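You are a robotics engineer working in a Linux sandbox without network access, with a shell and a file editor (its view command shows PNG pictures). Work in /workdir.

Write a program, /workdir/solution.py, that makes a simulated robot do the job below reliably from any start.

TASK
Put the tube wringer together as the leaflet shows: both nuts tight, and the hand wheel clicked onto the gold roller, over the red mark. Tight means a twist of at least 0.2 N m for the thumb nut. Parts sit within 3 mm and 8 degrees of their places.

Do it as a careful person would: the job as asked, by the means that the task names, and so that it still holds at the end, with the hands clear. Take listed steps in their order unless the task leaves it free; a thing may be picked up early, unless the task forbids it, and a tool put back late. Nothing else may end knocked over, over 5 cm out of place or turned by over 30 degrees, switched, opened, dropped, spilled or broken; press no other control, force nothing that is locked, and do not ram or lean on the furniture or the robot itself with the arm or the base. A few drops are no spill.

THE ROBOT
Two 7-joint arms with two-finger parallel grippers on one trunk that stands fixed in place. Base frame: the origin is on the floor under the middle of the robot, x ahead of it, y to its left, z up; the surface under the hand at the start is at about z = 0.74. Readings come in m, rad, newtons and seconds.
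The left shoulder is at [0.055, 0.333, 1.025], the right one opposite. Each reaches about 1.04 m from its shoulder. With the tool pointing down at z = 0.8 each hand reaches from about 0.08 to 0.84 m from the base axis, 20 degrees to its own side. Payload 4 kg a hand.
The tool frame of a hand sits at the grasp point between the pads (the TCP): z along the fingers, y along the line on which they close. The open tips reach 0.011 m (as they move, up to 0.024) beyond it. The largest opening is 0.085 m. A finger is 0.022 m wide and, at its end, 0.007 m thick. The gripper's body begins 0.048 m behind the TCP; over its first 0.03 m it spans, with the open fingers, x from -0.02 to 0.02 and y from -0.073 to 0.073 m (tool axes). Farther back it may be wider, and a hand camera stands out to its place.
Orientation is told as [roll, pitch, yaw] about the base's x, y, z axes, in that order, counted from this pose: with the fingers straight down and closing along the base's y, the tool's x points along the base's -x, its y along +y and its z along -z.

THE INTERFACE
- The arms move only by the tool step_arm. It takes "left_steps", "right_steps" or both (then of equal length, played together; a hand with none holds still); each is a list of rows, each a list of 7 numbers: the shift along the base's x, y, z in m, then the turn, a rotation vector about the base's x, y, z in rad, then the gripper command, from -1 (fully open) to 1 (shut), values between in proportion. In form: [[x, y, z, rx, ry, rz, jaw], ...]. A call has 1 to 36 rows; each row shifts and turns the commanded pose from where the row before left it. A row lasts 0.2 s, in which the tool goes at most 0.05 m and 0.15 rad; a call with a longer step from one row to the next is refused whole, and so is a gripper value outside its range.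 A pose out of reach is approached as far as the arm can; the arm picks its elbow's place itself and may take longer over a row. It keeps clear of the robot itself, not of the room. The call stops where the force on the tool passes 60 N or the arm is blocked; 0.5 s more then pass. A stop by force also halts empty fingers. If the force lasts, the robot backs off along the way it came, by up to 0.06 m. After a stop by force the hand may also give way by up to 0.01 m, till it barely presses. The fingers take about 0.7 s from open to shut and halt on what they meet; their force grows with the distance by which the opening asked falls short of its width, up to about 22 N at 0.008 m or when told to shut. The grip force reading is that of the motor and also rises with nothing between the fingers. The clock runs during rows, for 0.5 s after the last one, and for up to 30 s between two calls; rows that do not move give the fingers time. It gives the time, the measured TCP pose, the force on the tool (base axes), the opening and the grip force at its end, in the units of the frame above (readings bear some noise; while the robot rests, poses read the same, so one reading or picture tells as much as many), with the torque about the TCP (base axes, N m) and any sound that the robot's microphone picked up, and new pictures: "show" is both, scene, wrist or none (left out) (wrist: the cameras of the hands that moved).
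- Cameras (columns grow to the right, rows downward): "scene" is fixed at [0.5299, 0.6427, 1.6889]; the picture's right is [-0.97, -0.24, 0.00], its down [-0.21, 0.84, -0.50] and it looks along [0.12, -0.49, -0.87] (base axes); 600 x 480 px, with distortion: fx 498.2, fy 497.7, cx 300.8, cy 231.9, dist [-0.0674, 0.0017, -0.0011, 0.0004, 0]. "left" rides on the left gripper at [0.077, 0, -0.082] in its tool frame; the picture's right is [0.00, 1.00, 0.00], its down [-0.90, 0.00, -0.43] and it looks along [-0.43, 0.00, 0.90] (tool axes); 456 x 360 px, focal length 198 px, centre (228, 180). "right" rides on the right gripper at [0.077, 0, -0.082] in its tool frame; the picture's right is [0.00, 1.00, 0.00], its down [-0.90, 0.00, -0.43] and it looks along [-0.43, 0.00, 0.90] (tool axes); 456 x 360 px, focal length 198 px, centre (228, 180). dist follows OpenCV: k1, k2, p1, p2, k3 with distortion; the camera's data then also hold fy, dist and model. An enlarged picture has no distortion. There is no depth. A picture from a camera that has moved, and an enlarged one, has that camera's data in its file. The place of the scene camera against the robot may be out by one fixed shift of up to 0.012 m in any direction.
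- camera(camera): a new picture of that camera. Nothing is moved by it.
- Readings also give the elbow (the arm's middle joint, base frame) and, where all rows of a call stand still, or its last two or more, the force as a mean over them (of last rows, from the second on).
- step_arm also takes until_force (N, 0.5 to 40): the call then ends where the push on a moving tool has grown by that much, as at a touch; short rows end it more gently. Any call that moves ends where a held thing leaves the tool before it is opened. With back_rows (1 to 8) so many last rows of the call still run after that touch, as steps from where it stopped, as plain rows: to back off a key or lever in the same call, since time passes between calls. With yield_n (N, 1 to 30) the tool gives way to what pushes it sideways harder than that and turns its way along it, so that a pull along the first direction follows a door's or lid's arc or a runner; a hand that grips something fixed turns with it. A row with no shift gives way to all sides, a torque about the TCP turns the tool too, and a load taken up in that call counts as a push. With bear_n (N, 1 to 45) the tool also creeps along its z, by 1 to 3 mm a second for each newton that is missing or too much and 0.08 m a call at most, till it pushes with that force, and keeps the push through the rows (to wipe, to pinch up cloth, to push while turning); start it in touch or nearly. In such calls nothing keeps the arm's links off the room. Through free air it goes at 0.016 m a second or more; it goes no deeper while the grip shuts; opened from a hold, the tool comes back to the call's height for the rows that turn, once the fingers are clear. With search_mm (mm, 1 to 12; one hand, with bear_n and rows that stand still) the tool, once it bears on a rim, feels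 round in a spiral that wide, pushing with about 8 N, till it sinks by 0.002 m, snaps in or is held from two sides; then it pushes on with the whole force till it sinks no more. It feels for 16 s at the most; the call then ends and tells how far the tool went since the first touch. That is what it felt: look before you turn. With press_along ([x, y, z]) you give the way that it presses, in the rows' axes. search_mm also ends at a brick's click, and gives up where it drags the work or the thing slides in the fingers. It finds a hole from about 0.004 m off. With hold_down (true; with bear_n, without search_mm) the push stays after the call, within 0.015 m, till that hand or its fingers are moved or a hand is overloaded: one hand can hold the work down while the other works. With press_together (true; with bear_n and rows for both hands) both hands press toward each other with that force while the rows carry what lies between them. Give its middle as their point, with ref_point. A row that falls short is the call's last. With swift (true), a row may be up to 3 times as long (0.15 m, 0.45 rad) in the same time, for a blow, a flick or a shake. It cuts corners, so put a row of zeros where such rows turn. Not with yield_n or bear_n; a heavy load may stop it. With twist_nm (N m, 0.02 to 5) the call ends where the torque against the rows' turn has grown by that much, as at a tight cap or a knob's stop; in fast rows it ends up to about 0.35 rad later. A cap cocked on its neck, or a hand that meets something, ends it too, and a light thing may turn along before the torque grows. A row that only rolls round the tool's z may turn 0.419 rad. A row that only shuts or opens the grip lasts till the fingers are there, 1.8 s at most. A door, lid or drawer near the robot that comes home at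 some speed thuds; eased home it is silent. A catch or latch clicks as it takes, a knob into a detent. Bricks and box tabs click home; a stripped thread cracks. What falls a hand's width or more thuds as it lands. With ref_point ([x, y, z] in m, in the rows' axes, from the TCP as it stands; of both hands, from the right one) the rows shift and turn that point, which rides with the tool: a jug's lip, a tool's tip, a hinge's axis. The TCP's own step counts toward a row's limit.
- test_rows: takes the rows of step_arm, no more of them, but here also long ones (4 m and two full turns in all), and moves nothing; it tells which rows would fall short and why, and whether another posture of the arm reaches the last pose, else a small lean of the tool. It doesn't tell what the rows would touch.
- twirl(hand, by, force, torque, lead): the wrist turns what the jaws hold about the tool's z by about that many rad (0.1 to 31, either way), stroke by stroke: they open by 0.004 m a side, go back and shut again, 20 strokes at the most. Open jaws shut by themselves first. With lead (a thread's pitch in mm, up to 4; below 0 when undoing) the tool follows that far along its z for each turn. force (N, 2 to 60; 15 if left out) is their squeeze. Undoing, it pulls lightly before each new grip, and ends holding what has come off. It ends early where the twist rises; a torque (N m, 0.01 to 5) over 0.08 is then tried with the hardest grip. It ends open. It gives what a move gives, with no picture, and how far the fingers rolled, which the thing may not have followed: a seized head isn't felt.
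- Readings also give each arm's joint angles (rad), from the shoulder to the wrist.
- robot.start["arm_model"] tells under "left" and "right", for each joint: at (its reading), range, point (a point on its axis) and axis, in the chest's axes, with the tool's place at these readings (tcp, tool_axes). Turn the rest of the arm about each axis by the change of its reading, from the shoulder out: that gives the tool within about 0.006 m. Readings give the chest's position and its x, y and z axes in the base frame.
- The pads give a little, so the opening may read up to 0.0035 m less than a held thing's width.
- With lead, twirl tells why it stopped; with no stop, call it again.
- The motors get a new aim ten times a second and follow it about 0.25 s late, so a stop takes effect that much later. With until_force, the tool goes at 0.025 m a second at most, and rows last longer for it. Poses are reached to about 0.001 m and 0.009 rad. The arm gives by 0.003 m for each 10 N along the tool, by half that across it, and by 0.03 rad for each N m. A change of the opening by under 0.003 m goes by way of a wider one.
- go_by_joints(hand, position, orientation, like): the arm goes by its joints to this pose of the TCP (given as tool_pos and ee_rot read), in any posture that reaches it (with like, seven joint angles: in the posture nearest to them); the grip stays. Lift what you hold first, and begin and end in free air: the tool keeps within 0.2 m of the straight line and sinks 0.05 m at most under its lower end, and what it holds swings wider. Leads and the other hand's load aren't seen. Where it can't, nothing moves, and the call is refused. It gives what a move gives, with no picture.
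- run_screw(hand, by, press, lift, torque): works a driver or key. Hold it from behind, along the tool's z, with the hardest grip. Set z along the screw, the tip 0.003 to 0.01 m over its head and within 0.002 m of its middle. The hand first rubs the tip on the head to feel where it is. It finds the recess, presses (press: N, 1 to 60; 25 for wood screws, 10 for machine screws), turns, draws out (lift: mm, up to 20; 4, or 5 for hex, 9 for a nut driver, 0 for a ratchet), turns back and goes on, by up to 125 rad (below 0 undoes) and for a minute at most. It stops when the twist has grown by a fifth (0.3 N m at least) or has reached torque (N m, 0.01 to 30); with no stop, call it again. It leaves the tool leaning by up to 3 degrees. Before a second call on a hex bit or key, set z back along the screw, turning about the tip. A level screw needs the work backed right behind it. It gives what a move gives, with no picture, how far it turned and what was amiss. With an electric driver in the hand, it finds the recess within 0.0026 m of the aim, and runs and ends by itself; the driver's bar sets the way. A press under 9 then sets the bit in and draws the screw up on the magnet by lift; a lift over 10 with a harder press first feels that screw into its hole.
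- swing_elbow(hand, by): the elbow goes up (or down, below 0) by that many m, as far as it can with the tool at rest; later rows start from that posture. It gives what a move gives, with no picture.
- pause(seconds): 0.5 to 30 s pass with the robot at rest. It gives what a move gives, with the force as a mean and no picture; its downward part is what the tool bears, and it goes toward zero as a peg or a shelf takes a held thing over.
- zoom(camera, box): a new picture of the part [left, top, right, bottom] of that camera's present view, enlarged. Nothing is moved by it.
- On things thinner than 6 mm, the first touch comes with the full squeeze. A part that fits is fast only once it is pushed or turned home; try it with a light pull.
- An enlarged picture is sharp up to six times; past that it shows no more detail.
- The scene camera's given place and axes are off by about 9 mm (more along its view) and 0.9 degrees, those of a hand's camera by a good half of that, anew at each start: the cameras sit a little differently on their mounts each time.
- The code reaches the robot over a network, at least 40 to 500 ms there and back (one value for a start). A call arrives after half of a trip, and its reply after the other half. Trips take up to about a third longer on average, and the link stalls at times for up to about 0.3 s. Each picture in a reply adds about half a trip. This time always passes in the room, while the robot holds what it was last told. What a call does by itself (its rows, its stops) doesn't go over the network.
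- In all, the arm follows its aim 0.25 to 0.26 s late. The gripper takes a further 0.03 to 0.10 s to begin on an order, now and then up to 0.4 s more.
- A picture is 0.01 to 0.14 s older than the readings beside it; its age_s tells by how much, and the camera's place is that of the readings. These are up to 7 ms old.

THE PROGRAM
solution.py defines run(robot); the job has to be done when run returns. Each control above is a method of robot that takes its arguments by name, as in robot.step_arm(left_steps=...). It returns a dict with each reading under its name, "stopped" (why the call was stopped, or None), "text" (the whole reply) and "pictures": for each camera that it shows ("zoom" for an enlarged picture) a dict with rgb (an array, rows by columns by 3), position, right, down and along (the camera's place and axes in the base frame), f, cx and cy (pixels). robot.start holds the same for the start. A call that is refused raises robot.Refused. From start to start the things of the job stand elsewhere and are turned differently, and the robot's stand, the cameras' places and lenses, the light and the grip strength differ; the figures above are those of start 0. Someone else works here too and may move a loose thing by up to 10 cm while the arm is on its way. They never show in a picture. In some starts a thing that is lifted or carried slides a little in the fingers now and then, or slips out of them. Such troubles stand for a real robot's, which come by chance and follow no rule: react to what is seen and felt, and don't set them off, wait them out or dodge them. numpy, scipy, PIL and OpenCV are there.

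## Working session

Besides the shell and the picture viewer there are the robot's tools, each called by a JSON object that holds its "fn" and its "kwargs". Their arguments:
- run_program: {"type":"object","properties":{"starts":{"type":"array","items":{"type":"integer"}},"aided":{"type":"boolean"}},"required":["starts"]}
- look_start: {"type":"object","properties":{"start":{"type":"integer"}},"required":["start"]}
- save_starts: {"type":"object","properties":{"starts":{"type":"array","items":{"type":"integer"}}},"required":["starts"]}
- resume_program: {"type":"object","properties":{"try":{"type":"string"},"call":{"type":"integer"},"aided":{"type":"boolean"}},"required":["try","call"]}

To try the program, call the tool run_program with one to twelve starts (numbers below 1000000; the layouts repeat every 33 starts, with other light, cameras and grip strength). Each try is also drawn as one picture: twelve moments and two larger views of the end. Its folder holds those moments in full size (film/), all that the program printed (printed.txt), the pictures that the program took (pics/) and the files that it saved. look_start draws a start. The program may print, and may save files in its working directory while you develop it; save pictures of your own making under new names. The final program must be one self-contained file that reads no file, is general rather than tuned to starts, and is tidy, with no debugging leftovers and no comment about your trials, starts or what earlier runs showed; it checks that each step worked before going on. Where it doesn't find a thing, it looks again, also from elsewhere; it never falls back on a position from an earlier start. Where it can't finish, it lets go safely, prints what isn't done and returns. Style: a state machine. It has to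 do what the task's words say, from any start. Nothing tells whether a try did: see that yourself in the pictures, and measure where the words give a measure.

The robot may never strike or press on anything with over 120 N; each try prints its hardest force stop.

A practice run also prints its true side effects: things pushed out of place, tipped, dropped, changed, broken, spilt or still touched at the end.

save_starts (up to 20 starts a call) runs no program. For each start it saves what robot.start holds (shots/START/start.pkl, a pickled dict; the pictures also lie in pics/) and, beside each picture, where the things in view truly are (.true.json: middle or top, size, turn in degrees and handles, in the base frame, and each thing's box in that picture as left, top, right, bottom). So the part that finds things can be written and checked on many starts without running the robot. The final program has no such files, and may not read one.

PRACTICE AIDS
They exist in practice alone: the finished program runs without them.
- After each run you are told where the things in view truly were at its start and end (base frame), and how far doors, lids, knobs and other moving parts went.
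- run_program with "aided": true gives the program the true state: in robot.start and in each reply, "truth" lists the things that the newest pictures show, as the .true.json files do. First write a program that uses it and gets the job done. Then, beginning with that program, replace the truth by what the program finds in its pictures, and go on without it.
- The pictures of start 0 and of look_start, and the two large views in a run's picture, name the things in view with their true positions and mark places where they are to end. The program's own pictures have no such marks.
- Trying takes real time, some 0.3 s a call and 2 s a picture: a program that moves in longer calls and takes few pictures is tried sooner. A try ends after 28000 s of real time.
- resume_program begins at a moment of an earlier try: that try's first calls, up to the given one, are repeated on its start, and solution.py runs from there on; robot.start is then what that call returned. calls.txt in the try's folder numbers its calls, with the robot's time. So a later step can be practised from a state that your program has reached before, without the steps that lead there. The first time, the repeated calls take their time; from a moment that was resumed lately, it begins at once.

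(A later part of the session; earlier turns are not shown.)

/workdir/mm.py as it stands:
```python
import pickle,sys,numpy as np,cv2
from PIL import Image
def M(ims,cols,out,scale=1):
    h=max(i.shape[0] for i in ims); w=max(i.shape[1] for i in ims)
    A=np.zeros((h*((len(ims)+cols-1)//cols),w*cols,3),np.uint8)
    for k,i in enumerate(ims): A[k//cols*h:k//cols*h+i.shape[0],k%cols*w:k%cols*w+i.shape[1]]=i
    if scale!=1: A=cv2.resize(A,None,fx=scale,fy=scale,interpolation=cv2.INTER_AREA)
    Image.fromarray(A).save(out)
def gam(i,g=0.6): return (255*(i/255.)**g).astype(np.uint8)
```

{"fn": "run_program", "kwargs": {"starts": [0,2,3,5,6,8,10,12,13,16], "aided": true}}

```text
start 0: the program ran to its end; ended at 137 s after 57 calls; force stops 0; side effects: none; picture: runs/009_start0/film.png
truly, at the start (base frame, m): gold roller middle [0.626, -0.156, 0.761], turned 26.0 degrees; silver roller middle [0.692, -0.158, 0.761], turned -4.0 degrees; pressure block middle [0.723, 0.283, 0.755], turned 16.0 degrees; pressure block middle [0.805, 0.317, 0.755], turned 85.0 degrees; wringer bridge middle [0.659, 0.436, 0.752], turned -76.0 degrees; hand wheel middle [0.764, -0.172, 0.769], turned 169.0 degrees; thumb nut middle [0.638, 0.254, 0.747], turned 119.0 degrees; thumb nut middle [0.847, 0.045, 0.747], turned -11.0 degrees; blue painting middle [0.626, -0.45, 0.748], turned -86.0 degrees
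truly, at the end (base frame, m): gold roller middle [0.626, -0.156, 0.761], turned 26.0 degrees; silver roller middle [0.692, -0.158, 0.761], turned -4.0 degrees; pressure block middle [0.723, 0.283, 0.755], turned 16.0 degrees; pressure block middle [0.805, 0.317, 0.755], turned 85.0 degrees; wringer bridge middle [0.659, 0.436, 0.752], turned -76.0 degrees; hand wheel middle [0.764, -0.172, 0.769], turned 169.0 degrees; thumb nut middle [0.638, 0.254, 0.747], turned 119.0 degrees; thumb nut middle [0.847, 0.045, 0.747], turned -11.0 degrees; blue painting middle [0.626, -0.45, 0.748], turned -86.0 degrees
[0] start t=16 cpu=0.0 w 0.0851 q [-0.68  0.13 -0.32  1.6   0.04  1.42  0.36]
    fit#0 FRAME s=0.73 (0.7210,0.1247,0.7361,89.8) d=[-1.14  2.5  -3.89] [ 0.02 -0.19  1.84] 
    fit#1 FRAME s=0.73 (0.7163,0.1248,0.7400,-90.7) d=[-0.12 -4.67 -0.  ] [ 0.   -0.   -0.56] [-0.93  6.21 -2.31  0.66 -1.14 12.2 ]
[1] calibrate t=37 cpu=0.9 
[1] find_frame t=37 cpu=4.3 
[2] survey t=54 cpu=0.2 
[3] choose t=54 cpu=0.1 gold roller left cost 0.32 lean 0 spot None
    fit#11 GOLD s=0.70 (0.6293,-0.1455,0.7611,-102.1) d=[0.1  1.13 0.  ] [ 0.    0.   -0.48] 
[4] approach t=59 cpu=0.2 
    fit#12 FRAME s=0.74 (0.7163,0.1245,0.7400,-90.3) d=[ 0.29 -0.06 -0.  ] [0.  0.  0.4] [-0.76  3.62 -0.01  5.1   0.54  5.01]
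[5] calibrate t=81 cpu=1.0 
[5] choose t=81 cpu=1.3 silver roller right cost 1.11 lean 0 spot None
    fit#16 SILVER s=0.66 (0.6923,-0.1573,0.7610,-101.8) d=[-0.78  0.14  0.  ] [ 0.   -0.   -0.19] 
[6] approach t=88 cpu=0.2 
[7] choose t=95 cpu=0.9 pressure block left cost 0.37 lean 6 spot None
    fit#17 BLOCK s=0.79 (0.7235,0.2833,0.7550,-164.8) d=[-0.5  -0.12 -0.  ] [-0.   -0.   -0.79] 
[8] approach t=99 cpu=0.2 
[9] choose t=99 cpu=0.4 pressure block left cost 0.38 lean 18 spot None
    fit#18 BLOCK s=0.87 (0.8048,0.3178,0.7550,173.8) d=[ 0.24 -0.75 -0.  ] [ 0.   -0.   -1.18] 
[10] approach t=102 cpu=0.1 
[11] choose t=102 cpu=0.2 bridge left cost 0.17 lean 6 spot None
    fit#19 BRIDGE s=0.66 (0.6591,0.4352,0.7400,-77.1) d=[ 0.78 -0.08  0.  ] [ 0.   -0.   -1.06] 
[12] approach t=106 cpu=0.1 
[13] choose t=106 cpu=1.1 thumb nut left cost 0.14 lean 0 spot None
    fit#20 NUT s=0.63 (0.6377,0.2549,0.7470,164.0) d=[ 0.52 -0.78 -0.  ] [0. 0. 0.] 
[14] approach t=113 cpu=0.2 
[15] choose t=113 cpu=4.6 thumb nut left cost 0.68 lean 32 spot (0.6060,0.0751,0.7470,-90.3)
    fit#21 NUT s=0.74 (0.8463,0.0447,0.7470,124.0) d=[ 0.15  0.77 -0.  ] [-0. -0.  0.] 
[16] approach t=122 cpu=0.2 
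[17] choose t=127 cpu=0.3 hand wheel right cost 0.82 lean 24 spot None
    fit#22 WHEEL s=0.70 (0.7640,-0.1725,0.7690,-101.6) d=[ 0.46  0.12 -0.  ] [-0.   -0.   -0.02] 
[18] approach t=132 cpu=0.2 
[19] choose t=132 cpu=0.0 
[20] finish t=137 cpu=0.0

start 2: the program ran to its end; ended at 171 s after 63 calls; force stops 0; side effects: none; picture: runs/009_start2/film.png
truly, at the start (base frame, m): gold roller middle [0.597, -0.257, 0.761], turned 72.0 degrees; silver roller middle [0.644, -0.211, 0.761], turned 42.0 degrees; pressure block middle [0.448, -0.043, 0.755], turned 54.0 degrees; pressure block middle [0.733, 0.022, 0.755], turned -156.0 degrees; wringer bridge middle [0.575, 0.311, 0.752], turned -32.0 degrees; hand wheel middle [0.704, -0.17, 0.769], turned -145.0 degrees; thumb nut middle [0.496, -0.024, 0.747], turned 27.0 degrees; thumb nut middle [0.505, 0.045, 0.747], turned -168.0 degrees
truly, at the end (base frame, m): gold roller middle [0.597, -0.257, 0.761], turned 72.0 degrees; silver roller middle [0.644, -0.211, 0.761], turned 42.0 degrees; pressure block middle [0.448, -0.043, 0.755], turned 54.0 degrees; pressure block middle [0.733, 0.022, 0.755], turned -156.0 degrees; wringer bridge middle [0.575, 0.311, 0.752], turned -32.0 degrees; hand wheel middle [0.704, -0.17, 0.769], turned -145.0 degrees; thumb nut middle [0.496, -0.024, 0.747], turned 27.0 degrees; thumb nut middle [0.505, 0.045, 0.747], turned -168.0 degrees; blue painting middle [0.526, -0.55, 0.748], turned -86.0 degrees; green painting middle [0.656, -0.55, 0.748], turned -93.0 degrees; crimson swatch middle [0.604, 0.677, 0.75], turned -96.0 degrees
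[0] start t=15 cpu=0.0 w 0.0852 q [-0.72  0.13 -0.36  1.6   0.04  1.42  0.36]
    fit#1 FRAME s=0.33 (0.8729,0.0134,0.7289,82.7) d=[  5.85  -1.61 -11.08] [-0.32 -0.17 -1.28] 
    fit#3 FRAME s=0.75 (0.6163,0.0243,0.7431,90.7) d=[-0.22  0.16  3.05] [ 0.1  -0.07 -1.35] 
    fit#4 FRAME s=0.74 (0.6160,0.0252,0.7400,-89.3) d=[-0.96 -0.34 -0.  ] [0.   0.   0.02] [-0.67  0.51  2.69  3.57 -0.64  0.62]
[1] calibrate t=50 cpu=0.9 
[1] find_frame t=50 cpu=7.8 
[2] survey t=76 cpu=0.2 
[3] choose t=81 cpu=0.1 gold roller right cost 0.33 lean 0 spot None
    fit#14 GOLD s=0.70 (0.5905,-0.2476,0.7610,-54.7) d=[-0.43 -0.08  0.  ] [ 0.   -0.    0.92] 
[4] approach t=86 cpu=0.2 
[5] choose t=86 cpu=0.2 silver roller right cost 0.13 lean 0 spot None
    fit#15 SILVER s=0.53 (0.6440,-0.2105,0.7610,-54.7) d=[-0.37  0.28  0.  ] [-0.   -0.    0.94] 
[6] approach t=89 cpu=0.2 
[7] choose t=89 cpu=1.9 pressure block right cost 0.17 lean 6 spot None
    fit#16 BLOCK s=0.80 (0.4481,-0.0436,0.7550,144.8) d=[-0.38  0.43 -0.  ] [-0.   -0.    0.85] 
[8] approach t=98 cpu=0.2 
[9] choose t=98 cpu=1.1 pressure block right cost 0.28 lean 12 spot None
    fit#17 BLOCK s=0.75 (0.7327,0.0218,0.7550,24.6) d=[-0.31 -0.07 -0.  ] [0.   0.   0.61] 
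[10] approach t=103 cpu=0.1 
    fit#18 FRAME s=0.76 (0.6160,0.0250,0.7400,-89.8) d=[ 0.2 -0.  -0. ] [ 0.    0.   -0.49] [  5.77   1.19 -10.74  -9.67   0.96  -1.36]
[11] calibrate t=127 cpu=1.1 
[11] choose t=127 cpu=1.4 bridge left cost 0.57 lean 0 spot None
    fit#22 BRIDGE s=0.68 (0.5747,0.3113,0.7400,148.7) d=[ 0.44 -0.09  0.  ] [-0.   -0.    0.68] 
[12] approach t=134 cpu=0.2 
[13] choose t=134 cpu=0.9 thumb nut left cost 0.14 lean 0 spot None
    fit#23 NUT s=0.71 (0.4968,-0.0234,0.7470,27.0) d=[ 0.98  0.21 -0.  ] [-0.  0.  0.] 
[14] approach t=141 cpu=0.2 
[15] choose t=141 cpu=0.3 thumb nut left cost 0.17 lean 0 spot None
    fit#24 NUT s=0.67 (0.5051,0.0449,0.7470,-123.0) d=[ 0.03  0.17 -0.  ] [-0.  0.  0.] 
[16] approach t=149 cpu=0.2 
[17] choose t=159 cpu=0.4 hand wheel right cost 0.84 lean 24 spot None
    fit#25 WHEEL s=0.56 (0.7032,-0.1701,0.7689,-54.1) d=[-0.35 -0.7  -0.  ] [-0.   0.   1.5] 
[18] approach t=163 cpu=0.2 
[19] choose t=163 cpu=0.0 
[20] finish t=171 cpu=0.0

start 3: the program ran to its end; ended at 136 s after 55 calls; force stops 0; side effects: none; picture: runs/009_start3/film.png
truly, at the start (base frame, m): gold roller middle [0.399, -0.234, 0.761], turned 38.0 degrees; silver roller middle [0.464, -0.222, 0.761], turned 8.0 degrees; pressure block middle [0.4, 0.248, 0.755], turned -162.0 degrees; pressure block middle [0.325, 0.068, 0.755], turned 91.0 degrees; wringer bridge middle [0.545, 0.273, 0.752], turned 17.0 degrees; hand wheel middle [0.537, -0.222, 0.769], turned -180.0 degrees; thumb nut middle [0.616, 0.007, 0.747], turned 146.0 degrees; thumb nut middle [0.643, -0.075, 0.747], turned -51.0 degrees; roller rest middle [0.469, -0.222, 0.746], turned -90.0 degrees; tube wringer leaflet middle [0.805, 0.094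, 0.873], turned -96.0 degrees
truly, at the end (base frame, m): gold roller middle [0.399, -0.234, 0.761], turned 38.0 degrees; silver roller middle [0.464, -0.222, 0.761], turned 8.0 degrees; pressure block middle [0.4, 0.248, 0.755], turned -162.0 degrees; pressure block middle [0.325, 0.068, 0.755], turned 91.0 degrees; wringer bridge middle [0.545, 0.273, 0.752], turned 17.0 degrees; hand wheel middle [0.537, -0.222, 0.769], turned -180.0 degrees; thumb nut middle [0.616, 0.007, 0.747], turned 146.0 degrees; thumb nut middle [0.643, -0.075, 0.747], turned -51.0 degrees; blue painting middle [0.426, -0.6, 0.748], turned -86.0 degrees; crimson swatch middle [0.504, 0.628, 0.75], turned -96.0 degrees; green painting middle [0.556, -0.6, 0.748], turned -93.0 degrees; navy swatch middle [0.573, 0.629, 0.75], turned -96.0 degrees; roller rest middle [0.469, -0.222, 0.746], turned -90.0 degrees; mint swatch middle [0.504, 0.713, 0.75], turned -90.0 degrees; orange swatch middle [0.635, 0.626, 0.75], turned -94.0 degrees
[0] start t=14 cpu=0.0 w 0.0852 q [-0.7   0.13 -0.34  1.6   0.05  1.42  0.35]
    fit#0 FRAME s=0.79 (0.5154,-0.0294,0.7337,90.1) d=[ 1.14  2.85 -6.33] [-0.46 -0.08  2.15] 
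    fit#1 FRAME s=0.80 (0.5164,-0.0251,0.7400,-89.9) d=[-4.3   0.97 -0.  ] [ 0.    0.   -0.09] [-3.98 -0.08 -6.88 -4.05 -0.2   1.18]
[1] calibrate t=36 cpu=1.0 
[1] find_frame t=36 cpu=4.4 
[2] survey t=60 cpu=0.2 
[3] choose t=63 cpu=0.1 gold roller left cost 0.33 lean 0 spot None
    fit#11 GOLD s=0.74 (0.3987,-0.2230,0.7610,-89.7) d=[ 0.01 -0.25 -0.  ] [ 0.   -0.   -0.09] 
[4] approach t=68 cpu=0.2 
[5] choose t=68 cpu=0.1 silver roller left cost 0.13 lean 0 spot None
    fit#12 SILVER s=0.66 (0.4639,-0.2234,0.7610,90.4) d=[-1.41  0.07  0.  ] [-0.   -0.    0.03] 
[6] approach t=71 cpu=0.2 
[7] choose t=71 cpu=1.1 pressure block left cost 0.17 lean 6 spot None
    fit#13 BLOCK s=0.84 (0.3999,0.2481,0.7550,-162.2) d=[ 0.02 -0.13 -0.  ] [ 0.   -0.   -0.25] 
[8] approach t=77 cpu=0.2 
[9] choose t=77 cpu=0.6 pressure block left cost 0.17 lean 6 spot None
    fit#14 BLOCK s=0.82 (0.3255,0.0680,0.7550,91.4) d=[ 0.02 -0.51 -0.  ] [0.   0.   0.37] 
[10] approach t=83 cpu=0.1 
[11] choose t=83 cpu=0.1 bridge left cost 0.07 lean 0 spot None
    fit#15 BRIDGE s=0.79 (0.5452,0.2729,0.7400,-163.2) d=[-0.13  0.14  0.  ] [ 0.   -0.   -0.21] 
[12] approach t=88 cpu=0.2 
[13] choose t=88 cpu=0.8 thumb nut left cost 0.14 lean 0 spot None
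    fit#16 NUT s=0.73 (0.6156,0.0067,0.7470,146.0) d=[ 0.11  0.49 -0.  ] [0. 0. 0.] 
[14] approach t=92 cpu=0.2 
[15] choose t=92 cpu=0.7 thumb nut left cost 0.26 lean 0 spot None
    fit#17 NUT s=0.72 (0.6434,-0.0747,0.7470,39.0) d=[ 0.55 -0.02 -0.  ] [-0.  0.  0.] 
[16] approach t=98 cpu=0.3 
    fit#18 FRAME s=0.81 (0.5166,-0.0249,0.7400,-90.0) d=[-0.16  0.16 -0.  ] [ 0.   -0.   -0.06] [ 1.84 -0.62 -7.19 -1.88  3.43  2.09]
[17] calibrate t=122 cpu=1.1 
[17] choose t=122 cpu=1.4 hand wheel right cost 1.12 lean 24 spot None
    fit#22 WHEEL s=0.76 (0.5375,-0.2221,0.7690,-89.6) d=[ 0.12  0.51 -0.  ] [ 0.   -0.   -0.01] 
[18] approach t=130 cpu=0.2 
[19] choose t=130 cpu=0.0 
[20] finish t=136 cpu=0.0

start 5: the program ran to its end; ended at 129 s after 53 calls; force stops 0; side effects: none; picture: runs/009_start5/film.png
truly, at the start (base frame, m): gold roller middle [0.587, -0.14, 0.761], turned 38.0 degrees; silver roller middle [0.652, -0.128, 0.761], turned 9.0 degrees; pressure block middle [0.621, -0.02, 0.755], turned -23.0 degrees; pressure block middle [0.784, 0.24, 0.755], turned 171.0 degrees; wringer bridge middle [0.859, 0.404, 0.752], turned 121.0 degrees; hand wheel middle [0.725, -0.126, 0.769], turned -179.0 degrees; thumb nut middle [0.524, 0.1, 0.747], turned -88.0 degrees; thumb nut middle [0.595, 0.252, 0.747], turned 85.0 degrees; roller rest middle [0.657, -0.128, 0.746], turned -89.0 degrees
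truly, at the end (base frame, m): gold roller middle [0.587, -0.14, 0.761], turned 38.0 degrees; silver roller middle [0.652, -0.128, 0.761], turned 9.0 degrees; pressure block middle [0.621, -0.02, 0.755], turned -23.0 degrees; pressure block middle [0.784, 0.24, 0.755], turned 171.0 degrees; wringer bridge middle [0.859, 0.404, 0.752], turned 121.0 degrees; hand wheel middle [0.725, -0.126, 0.769], turned -179.0 degrees; thumb nut middle [0.524, 0.1, 0.747], turned -88.0 degrees; thumb nut middle [0.595, 0.252, 0.747], turned 85.0 degrees; blue painting middle [0.576, -0.45, 0.748], turned -86.0 degrees
[0] start t=14 cpu=0.0 w 0.0851 q [-0.67  0.13 -0.31  1.6   0.04  1.42  0.36]
    fit#0 FRAME s=0.74 (0.6656,0.1291,0.7465,89.7) d=[ 3.27 -1.92  6.51] [-0.02 -0.33  1.73] 
    fit#1 FRAME s=0.76 (0.6662,0.1246,0.7400,-90.1) d=[4.51 0.59 0.  ] [ 0.   -0.    0.13] [ 2.08 -3.    5.37  0.85  7.88  0.01]
[1] calibrate t=37 cpu=1.0 
[1] find_frame t=37 cpu=4.5 
[2] survey t=57 cpu=0.2 
[3] choose t=57 cpu=0.1 gold roller left cost 0.17 lean 0 spot None
    fit#11 GOLD s=0.71 (0.5871,-0.1291,0.7610,-89.1) d=[ 0.09  0.35 -0.  ] [-0.   -0.   -0.46] 
[4] approach t=62 cpu=0.1 
[5] choose t=62 cpu=0.1 silver roller left cost 0.41 lean 0 spot None
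    fit#12 SILVER s=0.66 (0.6520,-0.1283,0.7610,90.9) d=[-0.31  0.01  0.  ] [-0.   -0.   -0.51] 
[6] approach t=65 cpu=0.1 
[7] choose t=65 cpu=0.9 pressure block left cost 0.17 lean 6 spot None
    fit#13 BLOCK s=0.81 (0.6212,-0.0198,0.7550,67.0) d=[ 0.24 -0.08 -0.  ] [-0.   -0.   -0.02] 
[8] approach t=69 cpu=0.2 
[9] choose t=69 cpu=0.7 pressure block left cost 0.28 lean 12 spot None
    fit#14 BLOCK s=0.85 (0.7844,0.2402,0.7550,171.0) d=[-0.32 -0.3  -0.  ] [-0. -0. -0.] 
[10] approach t=75 cpu=0.2 
[11] choose t=75 cpu=0.6 bridge left cost 0.70 lean 30 spot None
    fit#15 BRIDGE s=0.75 (0.8581,0.4038,0.7400,-59.4) d=[-0.28 -0.87  0.  ] [ 0.    0.   -0.39] 
[12] approach t=79 cpu=0.1 
[13] choose t=79 cpu=0.5 thumb nut left cost 0.14 lean 0 spot None
    fit#16 NUT s=0.68 (0.5244,0.0995,0.7470,47.0) d=[-0.09 -0.65 -0.  ] [0. 0. 0.] 
[14] approach t=87 cpu=0.2 
[15] choose t=87 cpu=0.3 thumb nut left cost 0.17 lean 0 spot None
    fit#17 NUT s=0.60 (0.5951,0.2520,0.7470,85.0) d=[ 0.02 -0.11 -0.  ] [-0.  0.  0.] 
[16] approach t=91 cpu=0.2 
    fit#18 FRAME s=0.79 (0.6661,0.1247,0.7400,-90.1) d=[-0.1  -0.03 -0.  ] [-0.   -0.    0.02] [-0.4   2.93 -7.59  2.65  8.64  4.03]
[17] calibrate t=115 cpu=0.9 
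[17] choose t=115 cpu=1.6 hand wheel right cost 1.12 lean 24 spot None
    fit#22 WHEEL s=0.75 (0.7249,-0.1271,0.7690,-89.1) d=[ 1.09 -0.08 -0.  ] [-0.   -0.   -0.53] 
[18] approach t=123 cpu=0.2 
[19] choose t=123 cpu=0.0 
[20] finish t=129 cpu=0.0

start 6: the program ran to its end; ended at 131 s after 55 calls; force stops 0; side effects: none; picture: runs/009_start6/film.png
truly, at the start (base frame, m): gold roller middle [0.474, -0.208, 0.761], turned 50.0 degrees; silver roller middle [0.536, -0.184, 0.761], turned 20.0 degrees; pressure block middle [0.672, 0.117, 0.755], turned 162.0 degrees; pressure block middle [0.685, 0.166, 0.755], turned 137.0 degrees; wringer bridge middle [0.566, 0.225, 0.752], turned -159.0 degrees; hand wheel middle [0.607, -0.168, 0.769], turned -168.0 degrees; thumb nut middle [0.484, 0.058, 0.747], turned 105.0 degrees; thumb nut middle [0.673, 0.01, 0.747], turned 11.0 degrees; roller rest middle [0.54, -0.183, 0.746], turned -78.0 degrees
truly, at the end (base frame, m): gold roller middle [0.474, -0.208, 0.761], turned 50.0 degrees; silver roller middle [0.536, -0.184, 0.761], turned 20.0 degrees; pressure block middle [0.672, 0.117, 0.755], turned 162.0 degrees; pressure block middle [0.685, 0.166, 0.755], turned 137.0 degrees; wringer bridge middle [0.566, 0.225, 0.752], turned -159.0 degrees; hand wheel middle [0.607, -0.168, 0.769], turned -168.0 degrees; thumb nut middle [0.484, 0.058, 0.747], turned 105.0 degrees; thumb nut middle [0.673, 0.01, 0.747], turned 11.0 degrees; blue painting middle [0.476, -0.55, 0.748], turned -86.0 degrees; green painting middle [0.606, -0.55, 0.748], turned -93.0 degrees; crimson swatch middle [0.554, 0.677, 0.75], turned -96.0 degrees
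[0] start t=14 cpu=0.0 w 0.0849 q [-0.69  0.13 -0.33  1.6   0.04  1.42  0.37]
    fit#0 FRAME s=0.78 (0.5675,0.0282,0.7365,89.9) d=[ 1.12  2.93 -3.52] [-0.18 -0.56  1.88] 
    fit#1 FRAME s=0.75 (0.5659,0.0246,0.7400,-90.1) d=[ 3.61 -1.64 -0.  ] [ 0.  0. -0.] [-0.15  1.96 -3.26 -3.74  9.61  4.4 ]
[1] calibrate t=36 cpu=0.9 
[1] find_frame t=36 cpu=4.2 
[2] survey t=59 cpu=0.2 
[3] choose t=62 cpu=0.1 gold roller left cost 0.33 lean 0 spot None
    fit#11 GOLD s=0.51 (0.4705,-0.1984,0.7610,-79.5) d=[ 0.86 -1.34 -0.  ] [-0.   -0.   -1.95] 
[4] approach t=68 cpu=0.1 
[5] choose t=68 cpu=0.1 silver roller left cost 0.18 lean 0 spot None
    fit#12 SILVER s=0.70 (0.5355,-0.1846,0.7610,102.4) d=[-0.49  0.6   0.  ] [ 0.   -0.   -0.01] 
[6] approach t=70 cpu=0.2 
[7] choose t=70 cpu=1.3 pressure block left cost 0.17 lean 6 spot None
    fit#13 BLOCK s=0.87 (0.6718,0.1166,0.7550,161.6) d=[ 0.04  0.39 -0.  ] [ 0.  -0.  -0.4] 
[8] approach t=75 cpu=0.2 
[9] choose t=75 cpu=0.4 pressure block left cost 0.17 lean 6 spot None
    fit#14 BLOCK s=0.81 (0.6850,0.1663,0.7550,136.6) d=[ 0.19 -0.26 -0.  ] [-0.   -0.   -0.39] 
[10] approach t=78 cpu=0.1 
[11] choose t=78 cpu=0.1 bridge left cost 0.07 lean 0 spot None
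    fit#15 BRIDGE s=0.65 (0.5654,0.2250,0.7400,-159.5) d=[ 0.58 -0.25  0.  ] [ 0.   -0.   -0.54] 
[12] approach t=82 cpu=0.2 
[13] choose t=82 cpu=1.2 thumb nut left cost 0.14 lean 0 spot None
    fit#16 NUT s=0.59 (0.6728,0.0093,0.7470,56.0) d=[-0.74 -0.24 -0.  ] [0. 0. 0.] 
[14] approach t=89 cpu=0.2 
[15] choose t=89 cpu=0.9 thumb nut left cost 0.14 lean 0 spot None
    fit#17 NUT s=0.70 (0.4836,0.0581,0.7470,30.0) d=[-0.27  0.24 -0.  ] [-0.  0.  0.] 
[16] approach t=94 cpu=0.4 
    fit#18 FRAME s=0.77 (0.5658,0.0250,0.7400,-90.1) d=[-0.36 -0.13 -0.  ] [ 0. -0. -0.] [ 3.47 -0.04 -6.71 -7.75  1.3   0.26]
[17] calibrate t=117 cpu=1.0 
[17] choose t=117 cpu=1.4 hand wheel right cost 1.12 lean 24 spot None
    fit#22 WHEEL s=0.65 (0.6061,-0.1682,0.7690,-77.6) d=[-0.02 -0.89 -0.  ] [ 0.   -0.   -0.05] 
[18] approach t=125 cpu=0.2 
[19] choose t=125 cpu=0.0 
[20] finish t=131 cpu=0.0

start 8: the program ran to its end; ended at 104 s after 43 calls; force stops 0; side effects: none; picture: runs/009_start8/film.png
truly, at the start (base frame, m): gold roller middle [0.297, -0.693, 0.761], turned 26.0 degrees; silver roller middle [0.362, -0.695, 0.761], turned -4.0 degrees; pressure block middle [0.522, -0.643, 0.755], turned -10.0 degrees; pressure block middle [0.55, -0.293, 0.755], turned 132.0 degrees; wringer bridge middle [0.673, -0.267, 0.752], turned 77.0 degrees; hand wheel middle [0.434, -0.71, 0.769], turned 168.0 degrees; thumb nut middle [0.403, -0.376, 0.747], turned -132.0 degrees; thumb nut middle [0.392, -0.504, 0.747], turned 57.0 degrees; roller rest middle [0.367, -0.696, 0.746], turned -102.0 degrees
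truly, at the end (base frame, m): gold roller middle [0.297, -0.693, 0.761], turned 26.0 degrees; silver roller middle [0.362, -0.695, 0.761], turned -4.0 degrees; pressure block middle [0.522, -0.643, 0.755], turned -10.0 degrees; pressure block middle [0.55, -0.293, 0.755], turned 132.0 degrees; wringer bridge middle [0.673, -0.267, 0.752], turned 77.0 degrees; hand wheel middle [0.434, -0.71, 0.769], turned 168.0 degrees; thumb nut middle [0.403, -0.376, 0.747], turned -132.0 degrees; thumb nut middle [0.392, -0.504, 0.747], turned 57.0 degrees; roller rest middle [0.367, -0.696, 0.746], turned -102.0 degrees
[0] start t=16 cpu=0.0 w 0.085 q [-0.7   0.13 -0.35  1.6   0.05  1.42  0.35]
    fit#0 FRAME s=0.78 (0.4904,-0.5188,0.7452,44.3) d=[-2.48 -0.35  5.19] [ 0.62 -0.21  0.29] 
    fit#1 FRAME s=0.83 (0.4884,-0.5239,0.7400,-135.8) d=[4.99 2.3  0.  ] [ 0.  -0.  -0.1] [1.12 0.67 6.14 4.23 9.18 7.08]
[1] calibrate t=37 cpu=0.9 
[1] find_frame t=37 cpu=4.3 
[2] survey t=58 cpu=0.3 
[3] choose t=58 cpu=0.1 gold roller right cost 0.13 lean 0 spot None
    fit#11 GOLD s=0.79 (0.2991,-0.6826,0.7610,-102.5) d=[ 0.38 -0.   -0.  ] [ 0.   0.  -0.9] 
[4] approach t=63 cpu=0.2 
[5] choose t=63 cpu=0.1 silver roller right cost 0.13 lean 0 spot None
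    fit#12 SILVER s=0.70 (0.3628,-0.6963,0.7610,77.5) d=[-1.09 -0.99  0.  ] [-0.   -0.   -0.87] 
[6] approach t=65 cpu=0.2 
[7] choose t=65 cpu=1.1 pressure block right cost 0.17 lean 6 spot None
    fit#13 BLOCK s=0.88 (0.5220,-0.6432,0.7550,79.5) d=[-0.17 -0.04 -0.  ] [-0.    0.   -0.55] 
[8] approach t=70 cpu=0.2 
[9] choose t=70 cpu=0.8 pressure block right cost 0.17 lean 6 spot None
    fit#14 BLOCK s=0.80 (0.5503,-0.2924,0.7550,131.4) d=[ 0.26 -0.65 -0.  ] [-0.   -0.   -0.55] 
[10] approach t=74 cpu=0.1 
[11] choose t=74 cpu=0.1 bridge right cost 0.07 lean 0 spot None
    fit#15 BRIDGE s=0.73 (0.6732,-0.2668,0.7400,75.8) d=[ 0.26 -0.1   0.  ] [ 0.   -0.   -1.23] 
[12] approach t=78 cpu=0.1 
[13] choose t=78 cpu=0.6 thumb nut right cost 0.14 lean 0 spot None
    fit#16 NUT s=0.73 (0.4021,-0.3753,0.7470,-132.0) d=[ 0.14 -1.13 -0.  ] [-0.  0.  0.] 
[14] approach t=85 cpu=0.1 
[15] choose t=85 cpu=0.4 thumb nut right cost 0.14 lean 0 spot None
    fit#17 NUT s=0.69 (0.3923,-0.5039,0.7470,102.0) d=[ 0.03 -0.29 -0.  ] [-0.  0.  0.] 
[16] approach t=92 cpu=0.3 
[17] choose t=92 cpu=0.3 hand wheel right cost 0.62 lean 24 spot None
    fit#18 WHEEL s=0.55 (0.4343,-0.7112,0.7690,-101.3) d=[ 1.09  0.49 -0.  ] [0.   0.   0.31] 
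[18] approach t=96 cpu=0.2 
[19] choose t=96 cpu=0.0 
[20] finish t=104 cpu=0.0

start 10: the program ran to its end; ended at 124 s after 47 calls; force stops 0; side effects: none; picture: runs/009_start10/film.png
truly, at the start (base frame, m): gold roller middle [0.549, -0.348, 0.761], turned 65.0 degrees; silver roller middle [0.602, -0.309, 0.761], turned 35.0 degrees; pressure block middle [0.71, 0.019, 0.755], turned 146.0 degrees; pressure block middle [0.644, 0.064, 0.755], turned -19.0 degrees; wringer bridge middle [0.496, 0.147, 0.752], turned 116.0 degrees; hand wheel middle [0.667, -0.275, 0.769], turned -153.0 degrees; thumb nut middle [0.436, -0.155, 0.747], turned 90.0 degrees; thumb nut middle [0.667, -0.005, 0.747], turned -86.0 degrees; roller rest middle [0.606, -0.306, 0.746], turned -63.0 degrees
truly, at the end (base frame, m): gold roller middle [0.549, -0.348, 0.761], turned 65.0 degrees; silver roller middle [0.602, -0.309, 0.761], turned 35.0 degrees; pressure block middle [0.71, 0.019, 0.755], turned 146.0 degrees; pressure block middle [0.644, 0.064, 0.755], turned -19.0 degrees; wringer bridge middle [0.496, 0.147, 0.752], turned 116.0 degrees; hand wheel middle [0.667, -0.275, 0.769], turned -153.0 degrees; thumb nut middle [0.436, -0.155, 0.747], turned 90.0 degrees; thumb nut middle [0.667, -0.005, 0.747], turned -86.0 degrees; crimson swatch middle [0.554, 0.577, 0.75], turned -96.0 degrees; blue painting middle [0.476, -0.65, 0.748], turned -86.0 degrees; mint swatch middle [0.554, 0.662, 0.75], turned -90.0 degrees; navy swatch middle [0.623, 0.578, 0.75], turned -96.0 degrees; roller rest middle [0.606, -0.306, 0.746], turned -63.0 degrees; green painting middle [0.606, -0.65, 0.748], turned -93.0 degrees; violet swatch middle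 [0.622, 0.661, 0.75], turned -85.0 degrees
[0] start t=14 cpu=0.0 w 0.0853 q [-0.74  0.13 -0.39  1.6   0.05  1.41  0.35]
    fit#0 FRAME s=0.21 (0.7664,-0.0295,0.7383,79.3) d=[-2.98 -0.34 -1.73] [-0.36 -0.28 -0.66] 
    fit#1 FRAME s=0.70 (0.5669,-0.0819,0.7344,90.0) d=[ 0.6   0.18 -5.65] [0.07 0.1  2.01] 
    fit#2 FRAME s=0.67 (0.5659,-0.0749,0.7400,-90.0) d=[-7.   -1.01 -0.  ] [0.   0.   0.03] [-5.15  4.02 -5.03  1.18 -6.35 -3.47]
[1] calibrate t=39 cpu=1.1 
[1] find_frame t=39 cpu=5.6 
[2] survey t=65 cpu=0.2 
[3] choose t=68 cpu=0.1 gold roller right cost 0.33 lean 0 spot None
    fit#12 GOLD s=0.71 (0.5439,-0.3388,0.7610,-62.6) d=[ 0.51 -0.35 -0.  ] [ 0.   -0.    0.01] 
[4] approach t=72 cpu=0.2 
[5] choose t=72 cpu=0.1 silver roller right cost 0.13 lean 0 spot None
    fit#13 SILVER s=0.64 (0.6014,-0.3073,0.7610,-62.4) d=[-1.82  0.28  0.  ] [ 0.   -0.    0.18] 
[6] approach t=79 cpu=0.2 
[7] choose t=79 cpu=1.5 pressure block right cost 0.17 lean 6 spot None
    fit#14 BLOCK s=0.82 (0.6438,0.0643,0.7550,-18.7) d=[-0.29  0.23 -0.  ] [-0.    0.    0.34] 
[8] approach t=86 cpu=0.1 
[9] choose t=86 cpu=0.6 pressure block right cost 0.26 lean 6 spot None
    fit#15 BLOCK s=0.82 (0.7102,0.0185,0.7550,55.9) d=[-0.35 -0.45 -0.  ] [ 0.   -0.   -0.11] 
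[10] approach t=91 cpu=0.2 
[11] choose t=91 cpu=0.2 bridge right cost 0.07 lean 0 spot None
    fit#16 BRIDGE s=0.73 (0.4951,0.1466,0.7400,116.1) d=[0.04 0.96 0.  ] [ 0.   -0.    0.12] 
[12] approach t=96 cpu=0.1 
[13] choose t=96 cpu=1.2 thumb nut right cost 0.14 lean 0 spot None
    fit#17 NUT s=0.65 (0.4348,-0.1549,0.7470,90.0) d=[ 0.14  1.24 -0.  ] [0. 0. 0.] 
[14] approach t=101 cpu=0.2 
[15] choose t=101 cpu=0.9 thumb nut right cost 0.14 lean 0 spot None
    fit#18 NUT s=0.71 (0.6669,-0.0046,0.7470,-71.0) d=[-0.38  0.04 -0.  ] [-0.  0.  0.] 
[16] approach t=110 cpu=0.2 
[17] choose t=110 cpu=0.2 hand wheel right cost 0.62 lean 24 spot None
    fit#19 WHEEL s=0.52 (0.6665,-0.2748,0.7690,-64.5) d=[-0.44 -0.33 -0.  ] [-0.    0.   -1.87] 
[18] approach t=117 cpu=0.3 
[19] choose t=117 cpu=0.0 
[20] finish t=124 cpu=0.0

start 12: the program ran to its end; ended at 155 s after 63 calls; force stops 0; side effects: none; picture: runs/009_start12/film.png
truly, at the start (base frame, m): gold roller middle [0.489, -0.312, 0.761], turned 50.0 degrees; silver roller middle [0.55, -0.288, 0.761], turned 20.0 degrees; pressure block middle [0.732, 0.03, 0.755], turned -85.0 degrees; pressure block middle [0.836, 0.277, 0.755], turned -40.0 degrees; wringer bridge middle [0.488, 0.246, 0.752], turned -64.0 degrees; hand wheel middle [0.622, -0.272, 0.769], turned -168.0 degrees; thumb nut middle [0.51, -0.03, 0.747], turned -39.0 degrees; thumb nut middle [0.74, 0.074, 0.747], turned 116.0 degrees; roller rest middle [0.555, -0.287, 0.746], turned -78.0 degrees
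truly, at the end (base frame, m): gold roller middle [0.489, -0.312, 0.761], turned 50.0 degrees; silver roller middle [0.55, -0.288, 0.761], turned 20.0 degrees; pressure block middle [0.732, 0.03, 0.755], turned -85.0 degrees; pressure block middle [0.836, 0.277, 0.755], turned -40.0 degrees; wringer bridge middle [0.488, 0.246, 0.752], turned -64.0 degrees; hand wheel middle [0.622, -0.272, 0.769], turned -168.0 degrees; thumb nut middle [0.51, -0.03, 0.747], turned -39.0 degrees; thumb nut middle [0.74, 0.074, 0.747], turned 116.0 degrees; blue painting middle [0.526, -0.6, 0.748], turned -86.0 degrees; roller rest middle [0.555, -0.287, 0.746], turned -78.0 degrees; crimson swatch middle [0.604, 0.627, 0.75], turned -96.0 degrees
[0] start t=14 cpu=0.0 w 0.0854 q [-0.76  0.14 -0.41  1.6   0.05  1.42  0.35]
    fit#0 FRAME s=0.20 (0.7978,-0.1944,0.7400,83.8) d=[-2.24 -5.54  0.04] [-0.26  0.01 -0.21] 
    fit#1 FRAME s=0.33 (0.8642,-0.0849,0.7435,77.2) d=[-2.16  1.31  3.47] [1.1  0.21 1.16] 
    fit#3 FRAME s=0.74 (0.6185,-0.0218,0.7392,90.2) d=[-0.77  1.51 -0.77] [-0.03 -0.17 -1.76] 
    fit#4 FRAME s=0.74 (0.6158,-0.0251,0.7400,-89.7) d=[ 3.27 -2.73 -0.  ] [ 0.   -0.    0.02] [ 2.01  3.04  0.04 -0.19  3.69  1.71]
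[1] calibrate t=47 cpu=1.0 
[1] find_frame t=47 cpu=8.2 
[2] survey t=72 cpu=0.2 
[3] choose t=77 cpu=0.1 gold roller right cost 0.33 lean 0 spot None
    fit#14 GOLD s=0.69 (0.4871,-0.3016,0.7610,-77.4) d=[0.47 0.36 0.  ] [-0.   -0.    0.16] 
[4] approach t=81 cpu=0.1 
[5] choose t=81 cpu=0.1 silver roller right cost 0.13 lean 0 spot None
    fit#15 SILVER s=0.67 (0.5502,-0.2875,0.7610,-77.4) d=[-0.42  0.35  0.  ] [ 0.   -0.    0.22] 
[6] approach t=84 cpu=0.1 
[7] choose t=84 cpu=2.6 pressure block right cost 0.30 lean 12 spot None
    fit#16 BLOCK s=0.84 (0.7313,0.0296,0.7550,5.9) d=[-0.76 -0.37 -0.  ] [0.  0.  0.9] 
[8] approach t=91 cpu=0.1 
    fit#17 FRAME s=0.76 (0.6160,-0.0254,0.7400,-90.6) d=[0.3  0.18 0.  ] [ 0.   -0.   -0.82] [ 1.44 -0.78 10.3   4.23  2.15  8.76]
[9] calibrate t=115 cpu=1.0 
[9] choose t=115 cpu=2.4 pressure block left cost 1.86 lean 18 spot None
    fit#21 BLOCK s=0.82 (0.8363,0.2772,0.7550,-40.3) d=[ 0.09  0.31 -0.  ] [-0.   0.  -0.3] 
[10] approach t=121 cpu=0.1 
[11] choose t=121 cpu=0.2 bridge left cost 0.07 lean 0 spot None
    fit#22 BRIDGE s=0.67 (0.4885,0.2460,0.7400,115.3) d=[-0.21 -0.42  0.  ] [-0.   -0.   -0.65] 
[12] approach t=126 cpu=0.1 
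[13] choose t=126 cpu=0.9 thumb nut left cost 0.14 lean 0 spot None
    fit#23 NUT s=0.69 (0.5111,-0.0302,0.7470,36.0) d=[ 0.73 -0.83 -0.  ] [0. 0. 0.] 
[14] approach t=131 cpu=0.2 
[15] choose t=131 cpu=0.5 thumb nut left cost 0.96 lean 3 spot None
    fit#24 NUT s=0.65 (0.7396,0.0749,0.7470,161.0) d=[ 0.65 -0.74 -0.  ] [0. 0. 0.] 
[16] approach t=138 cpu=0.2 
[17] choose t=144 cpu=0.3 hand wheel right cost 0.82 lean 24 spot None
    fit#25 WHEEL s=0.64 (0.6222,-0.2728,0.7690,-77.3) d=[ 0.77  0.   -0.  ] [ 0.   -0.    0.29] 
[18] approach t=148 cpu=0.2 
[19] choose t=148 cpu=0.0 
[20] finish t=155 cpu=0.0

start 13: the program ran to its end; ended at 108 s after 43 calls; force stops 0; side effects: none; picture: runs/009_start13/film.png
truly, at the start (base frame, m): gold roller middle [0.274, -0.1, 0.761], turned 7.0 degrees; silver roller middle [0.336, -0.124, 0.761], turned -23.0 degrees; pressure block middle [0.577, 0.109, 0.755], turned -133.0 degrees; pressure block middle [0.365, 0.33, 0.755], turned -151.0 degrees; wringer bridge middle [0.56, 0.285, 0.752], turned -70.0 degrees; hand wheel middle [0.399, -0.161, 0.769], turned 149.0 degrees; thumb nut middle [0.501, 0.03, 0.747], turned 76.0 degrees; thumb nut middle [0.568, 0.042, 0.747], turned 67.0 degrees; roller rest middle [0.34, -0.126, 0.746], turned -120.0 degrees; tube wringer leaflet middle [0.749, 0.077, 0.873], turned -98.0 degrees
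truly, at the end (base frame, m): gold roller middle [0.274, -0.1, 0.761], turned 7.0 degrees; silver roller middle [0.336, -0.124, 0.761], turned -23.0 degrees; pressure block middle [0.577, 0.109, 0.755], turned -133.0 degrees; pressure block middle [0.365, 0.33, 0.755], turned -151.0 degrees; wringer bridge middle [0.56, 0.285, 0.752], turned -70.0 degrees; hand wheel middle [0.399, -0.161, 0.769], turned 149.0 degrees; thumb nut middle [0.501, 0.03, 0.747], turned 76.0 degrees; thumb nut middle [0.568, 0.042, 0.747], turned 67.0 degrees; blue painting middle [0.326, -0.5, 0.748], turned -86.0 degrees; green painting middle [0.456, -0.5, 0.748], turned -93.0 degrees; crimson swatch middle [0.404, 0.727, 0.75], turned -96.0 degrees; navy swatch middle [0.473, 0.728, 0.75], turned -96.0 degrees; orange swatch middle [0.535, 0.726, 0.75], turned -94.0 degrees
[0] start t=14 cpu=0.0 w 0.0853 q [-0.69  0.13 -0.33  1.6   0.05  1.42  0.35]
    fit#0 FRAME s=0.76 (0.4118,0.0722,0.7378,90.2) d=[-3.35 -2.04 -2.21] [ 0.07  0.17 -1.82] 
    fit#1 FRAME s=0.77 (0.4160,0.0750,0.7400,-89.9) d=[-2.7   4.18 -0.  ] [-0.    0.   -0.05] [-1.19 -1.66 -4.01  2.01 -4.21 -0.75]
[1] calibrate t=35 cpu=1.1 
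[1] find_frame t=35 cpu=4.8 
[2] survey t=54 cpu=0.2 
[3] choose t=54 cpu=0.1 gold roller left cost 0.13 lean 0 spot None
    fit#11 GOLD s=0.74 (0.2795,-0.0906,0.7610,-120.4) d=[ 0.09 -0.02 -0.  ] [-0.   -0.    0.25] 
[4] approach t=59 cpu=0.2 
[5] choose t=59 cpu=0.1 silver roller left cost 0.13 lean 0 spot None
    fit#12 SILVER s=0.63 (0.3353,-0.1239,0.7610,59.7) d=[-0.3   0.69  0.  ] [-0.   -0.    0.28] 
[6] approach t=62 cpu=0.2 
[7] choose t=62 cpu=1.2 pressure block left cost 0.17 lean 6 spot None
    fit#13 BLOCK s=0.80 (0.5775,0.1089,0.7550,-132.5) d=[-0.26  0.43 -0.  ] [-0.    0.    0.51] 
[8] approach t=69 cpu=0.2 
[9] choose t=69 cpu=0.7 pressure block left cost 0.17 lean 6 spot None
    fit#14 BLOCK s=0.81 (0.3643,0.3301,0.7550,-60.6) d=[-0.41 -0.63 -0.  ] [-0.    0.    0.41] 
[10] approach t=75 cpu=0.2 
[11] choose t=75 cpu=0.2 bridge left cost 0.13 lean 0 spot None
    fit#15 BRIDGE s=0.76 (0.5597,0.2845,0.7400,-70.3) d=[ 0.43 -0.43  0.  ] [ 0.  -0.  -0.3] 
[12] approach t=82 cpu=0.2 
[13] choose t=82 cpu=0.6 thumb nut left cost 0.14 lean 0 spot None
    fit#16 NUT s=0.74 (0.5004,0.0301,0.7470,136.0) d=[ 0.51  0.39 -0.  ] [0. 0. 0.] 
[14] approach t=89 cpu=0.2 
[15] choose t=89 cpu=0.4 thumb nut left cost 0.14 lean 0 spot None
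    fit#17 NUT s=0.56 (0.5686,0.0424,0.7470,37.0) d=[ 0.73 -0.07 -0.  ] [-0.  0.  0.] 
[16] approach t=95 cpu=0.4 
[17] choose t=95 cpu=0.3 hand wheel left cost 0.62 lean 24 spot None
    fit#18 WHEEL s=0.51 (0.3986,-0.1604,0.7690,-119.0) d=[-0.31 -0.61 -0.  ] [0.  0.  1.6] 
[18] approach t=99 cpu=0.2 
[19] choose t=99 cpu=0.0 
[20] finish t=108 cpu=0.0

start 16: the program ran to its end; ended at 140 s after 57 calls; force stops 0; side effects: none; picture: runs/009_start16/film.png
truly, at the start (base frame, m): gold roller middle [0.622, -0.167, 0.761], turned 24.0 degrees; silver roller middle [0.688, -0.171, 0.761], turned -6.0 degrees; pressure block middle [0.544, 0.158, 0.755], turned 95.0 degrees; pressure block middle [0.529, -0.041, 0.755], turned 19.0 degrees; wringer bridge middle [0.69, 0.271, 0.752], turned 29.0 degrees; hand wheel middle [0.759, -0.188, 0.769], turned 166.0 degrees; thumb nut middle [0.541, 0.073, 0.747], turned 125.0 degrees; thumb nut middle [0.762, 0.047, 0.747], turned -131.0 degrees; roller rest middle [0.692, -0.172, 0.746], turned -104.0 degrees
truly, at the end (base frame, m): gold roller middle [0.622, -0.167, 0.761], turned 24.0 degrees; silver roller middle [0.688, -0.171, 0.761], turned -6.0 degrees; pressure block middle [0.544, 0.158, 0.755], turned 95.0 degrees; pressure block middle [0.529, -0.041, 0.755], turned 19.0 degrees; wringer bridge middle [0.69, 0.271, 0.752], turned 29.0 degrees; hand wheel middle [0.759, -0.188, 0.769], turned 166.0 degrees; thumb nut middle [0.541, 0.073, 0.747], turned 125.0 degrees; thumb nut middle [0.762, 0.047, 0.747], turned -131.0 degrees; blue painting middle [0.576, -0.55, 0.748], turned -86.0 degrees
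[0] start t=15 cpu=0.0 w 0.085 q [-0.66  0.13 -0.3   1.6   0.04  1.42  0.36]
    fit#0 FRAME s=0.69 (0.6676,0.0267,0.7449,89.7) d=[-2.75 -0.71  4.86] [0.59 0.57 1.68] 
    fit#1 FRAME s=0.67 (0.6659,0.0251,0.7400,-90.2) d=[ 1.6  -1.66 -0.  ] [ 0.   -0.    0.16] [ 4.51  3.56  5.98 12.52 -8.61 -6.19]
[1] calibrate t=37 cpu=1.2 
[1] find_frame t=37 cpu=4.7 
[2] survey t=55 cpu=0.3 
[3] choose t=55 cpu=0.1 gold roller left cost 0.35 lean 0 spot None
    fit#11 GOLD s=0.70 (0.6242,-0.1555,0.7609,-103.7) d=[-0.66 -0.61 -0.  ] [ 0.   -0.   -0.08] 
[4] approach t=60 cpu=0.2 
    fit#12 FRAME s=0.65 (0.6661,0.0252,0.7400,-90.1) d=[-0.11  0.17 -0.  ] [-0.   -0.    0.07] [ 3.33 -0.17 -0.21  5.56  3.96  3.5 ]
[5] calibrate t=82 cpu=0.8 
[5] choose t=82 cpu=1.1 silver roller right cost 0.75 lean 0 spot None
    fit#16 SILVER s=0.61 (0.6872,-0.1705,0.7610,-103.8) d=[-0.27 -0.85  0.  ] [-0.   -0.   -0.18] 
[6] approach t=89 cpu=0.2 
[7] choose t=89 cpu=1.1 pressure block right cost 0.17 lean 6 spot None
    fit#17 BLOCK s=0.72 (0.5440,0.1576,0.7550,95.2) d=[-0.36  0.04 -0.  ] [ 0.   -0.    0.24] 
[8] approach t=94 cpu=0.2 
[9] choose t=94 cpu=0.7 pressure block right cost 0.17 lean 6 spot None
    fit#18 BLOCK s=0.81 (0.5289,-0.0416,0.7550,108.7) d=[-0.54  0.3  -0.  ] [-0.    0.   -0.32] 
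[10] approach t=101 cpu=0.2 
[11] choose t=110 cpu=0.3 bridge left cost 0.31 lean 0 spot None
    fit#19 BRIDGE s=0.66 (0.6891,0.2710,0.7400,-151.0) d=[ 0.81 -0.43  0.  ] [-0.   -0.    0.02] 
[12] approach t=114 cpu=0.1 
[13] choose t=114 cpu=1.1 thumb nut left cost 0.14 lean 0 spot None
    fit#20 NUT s=0.65 (0.5406,0.0738,0.7470,125.0) d=[ 0.9 -0.1  0. ] [0. 0. 0.] 
[14] approach t=119 cpu=0.2 
[15] choose t=119 cpu=1.2 thumb nut left cost 1.65 lean 6 spot None
    fit#21 NUT s=0.58 (0.7610,0.0479,0.7470,154.0) d=[ 1.26 -0.35 -0.  ] [-0.  0.  0.] 
[16] approach t=124 cpu=0.2 
[17] choose t=130 cpu=0.3 hand wheel right cost 0.82 lean 24 spot None
    fit#22 WHEEL s=0.60 (0.7587,-0.1887,0.7690,-103.6) d=[ 0.79 -0.11 -0.  ] [ 0.   -0.   -0.03] 
[18] approach t=135 cpu=0.2 
[19] choose t=135 cpu=0.0 
[20] finish t=140 cpu=0.0
```

```bash
cd /workdir && ls runs/009_start2/pics | head -5; python3 - <<'E'
from mm import *
import glob
ims=[np.array(Image.open(sorted(glob.glob(f'runs/009_start{s}/pics/*scene.png'))[-1]).convert('RGB')) for s in (2,12,10)]+[np.array(Image.open(f'shots/{s}/pics/000_scene.png').convert('RGB')) for s in (2,12,10)]
M([gam(i) for i in ims],3,'tmp/a.png',0.8)
E
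```

```text
000_left.json
000_left.png
000_right.json
000_right.png
000_scene.json
```

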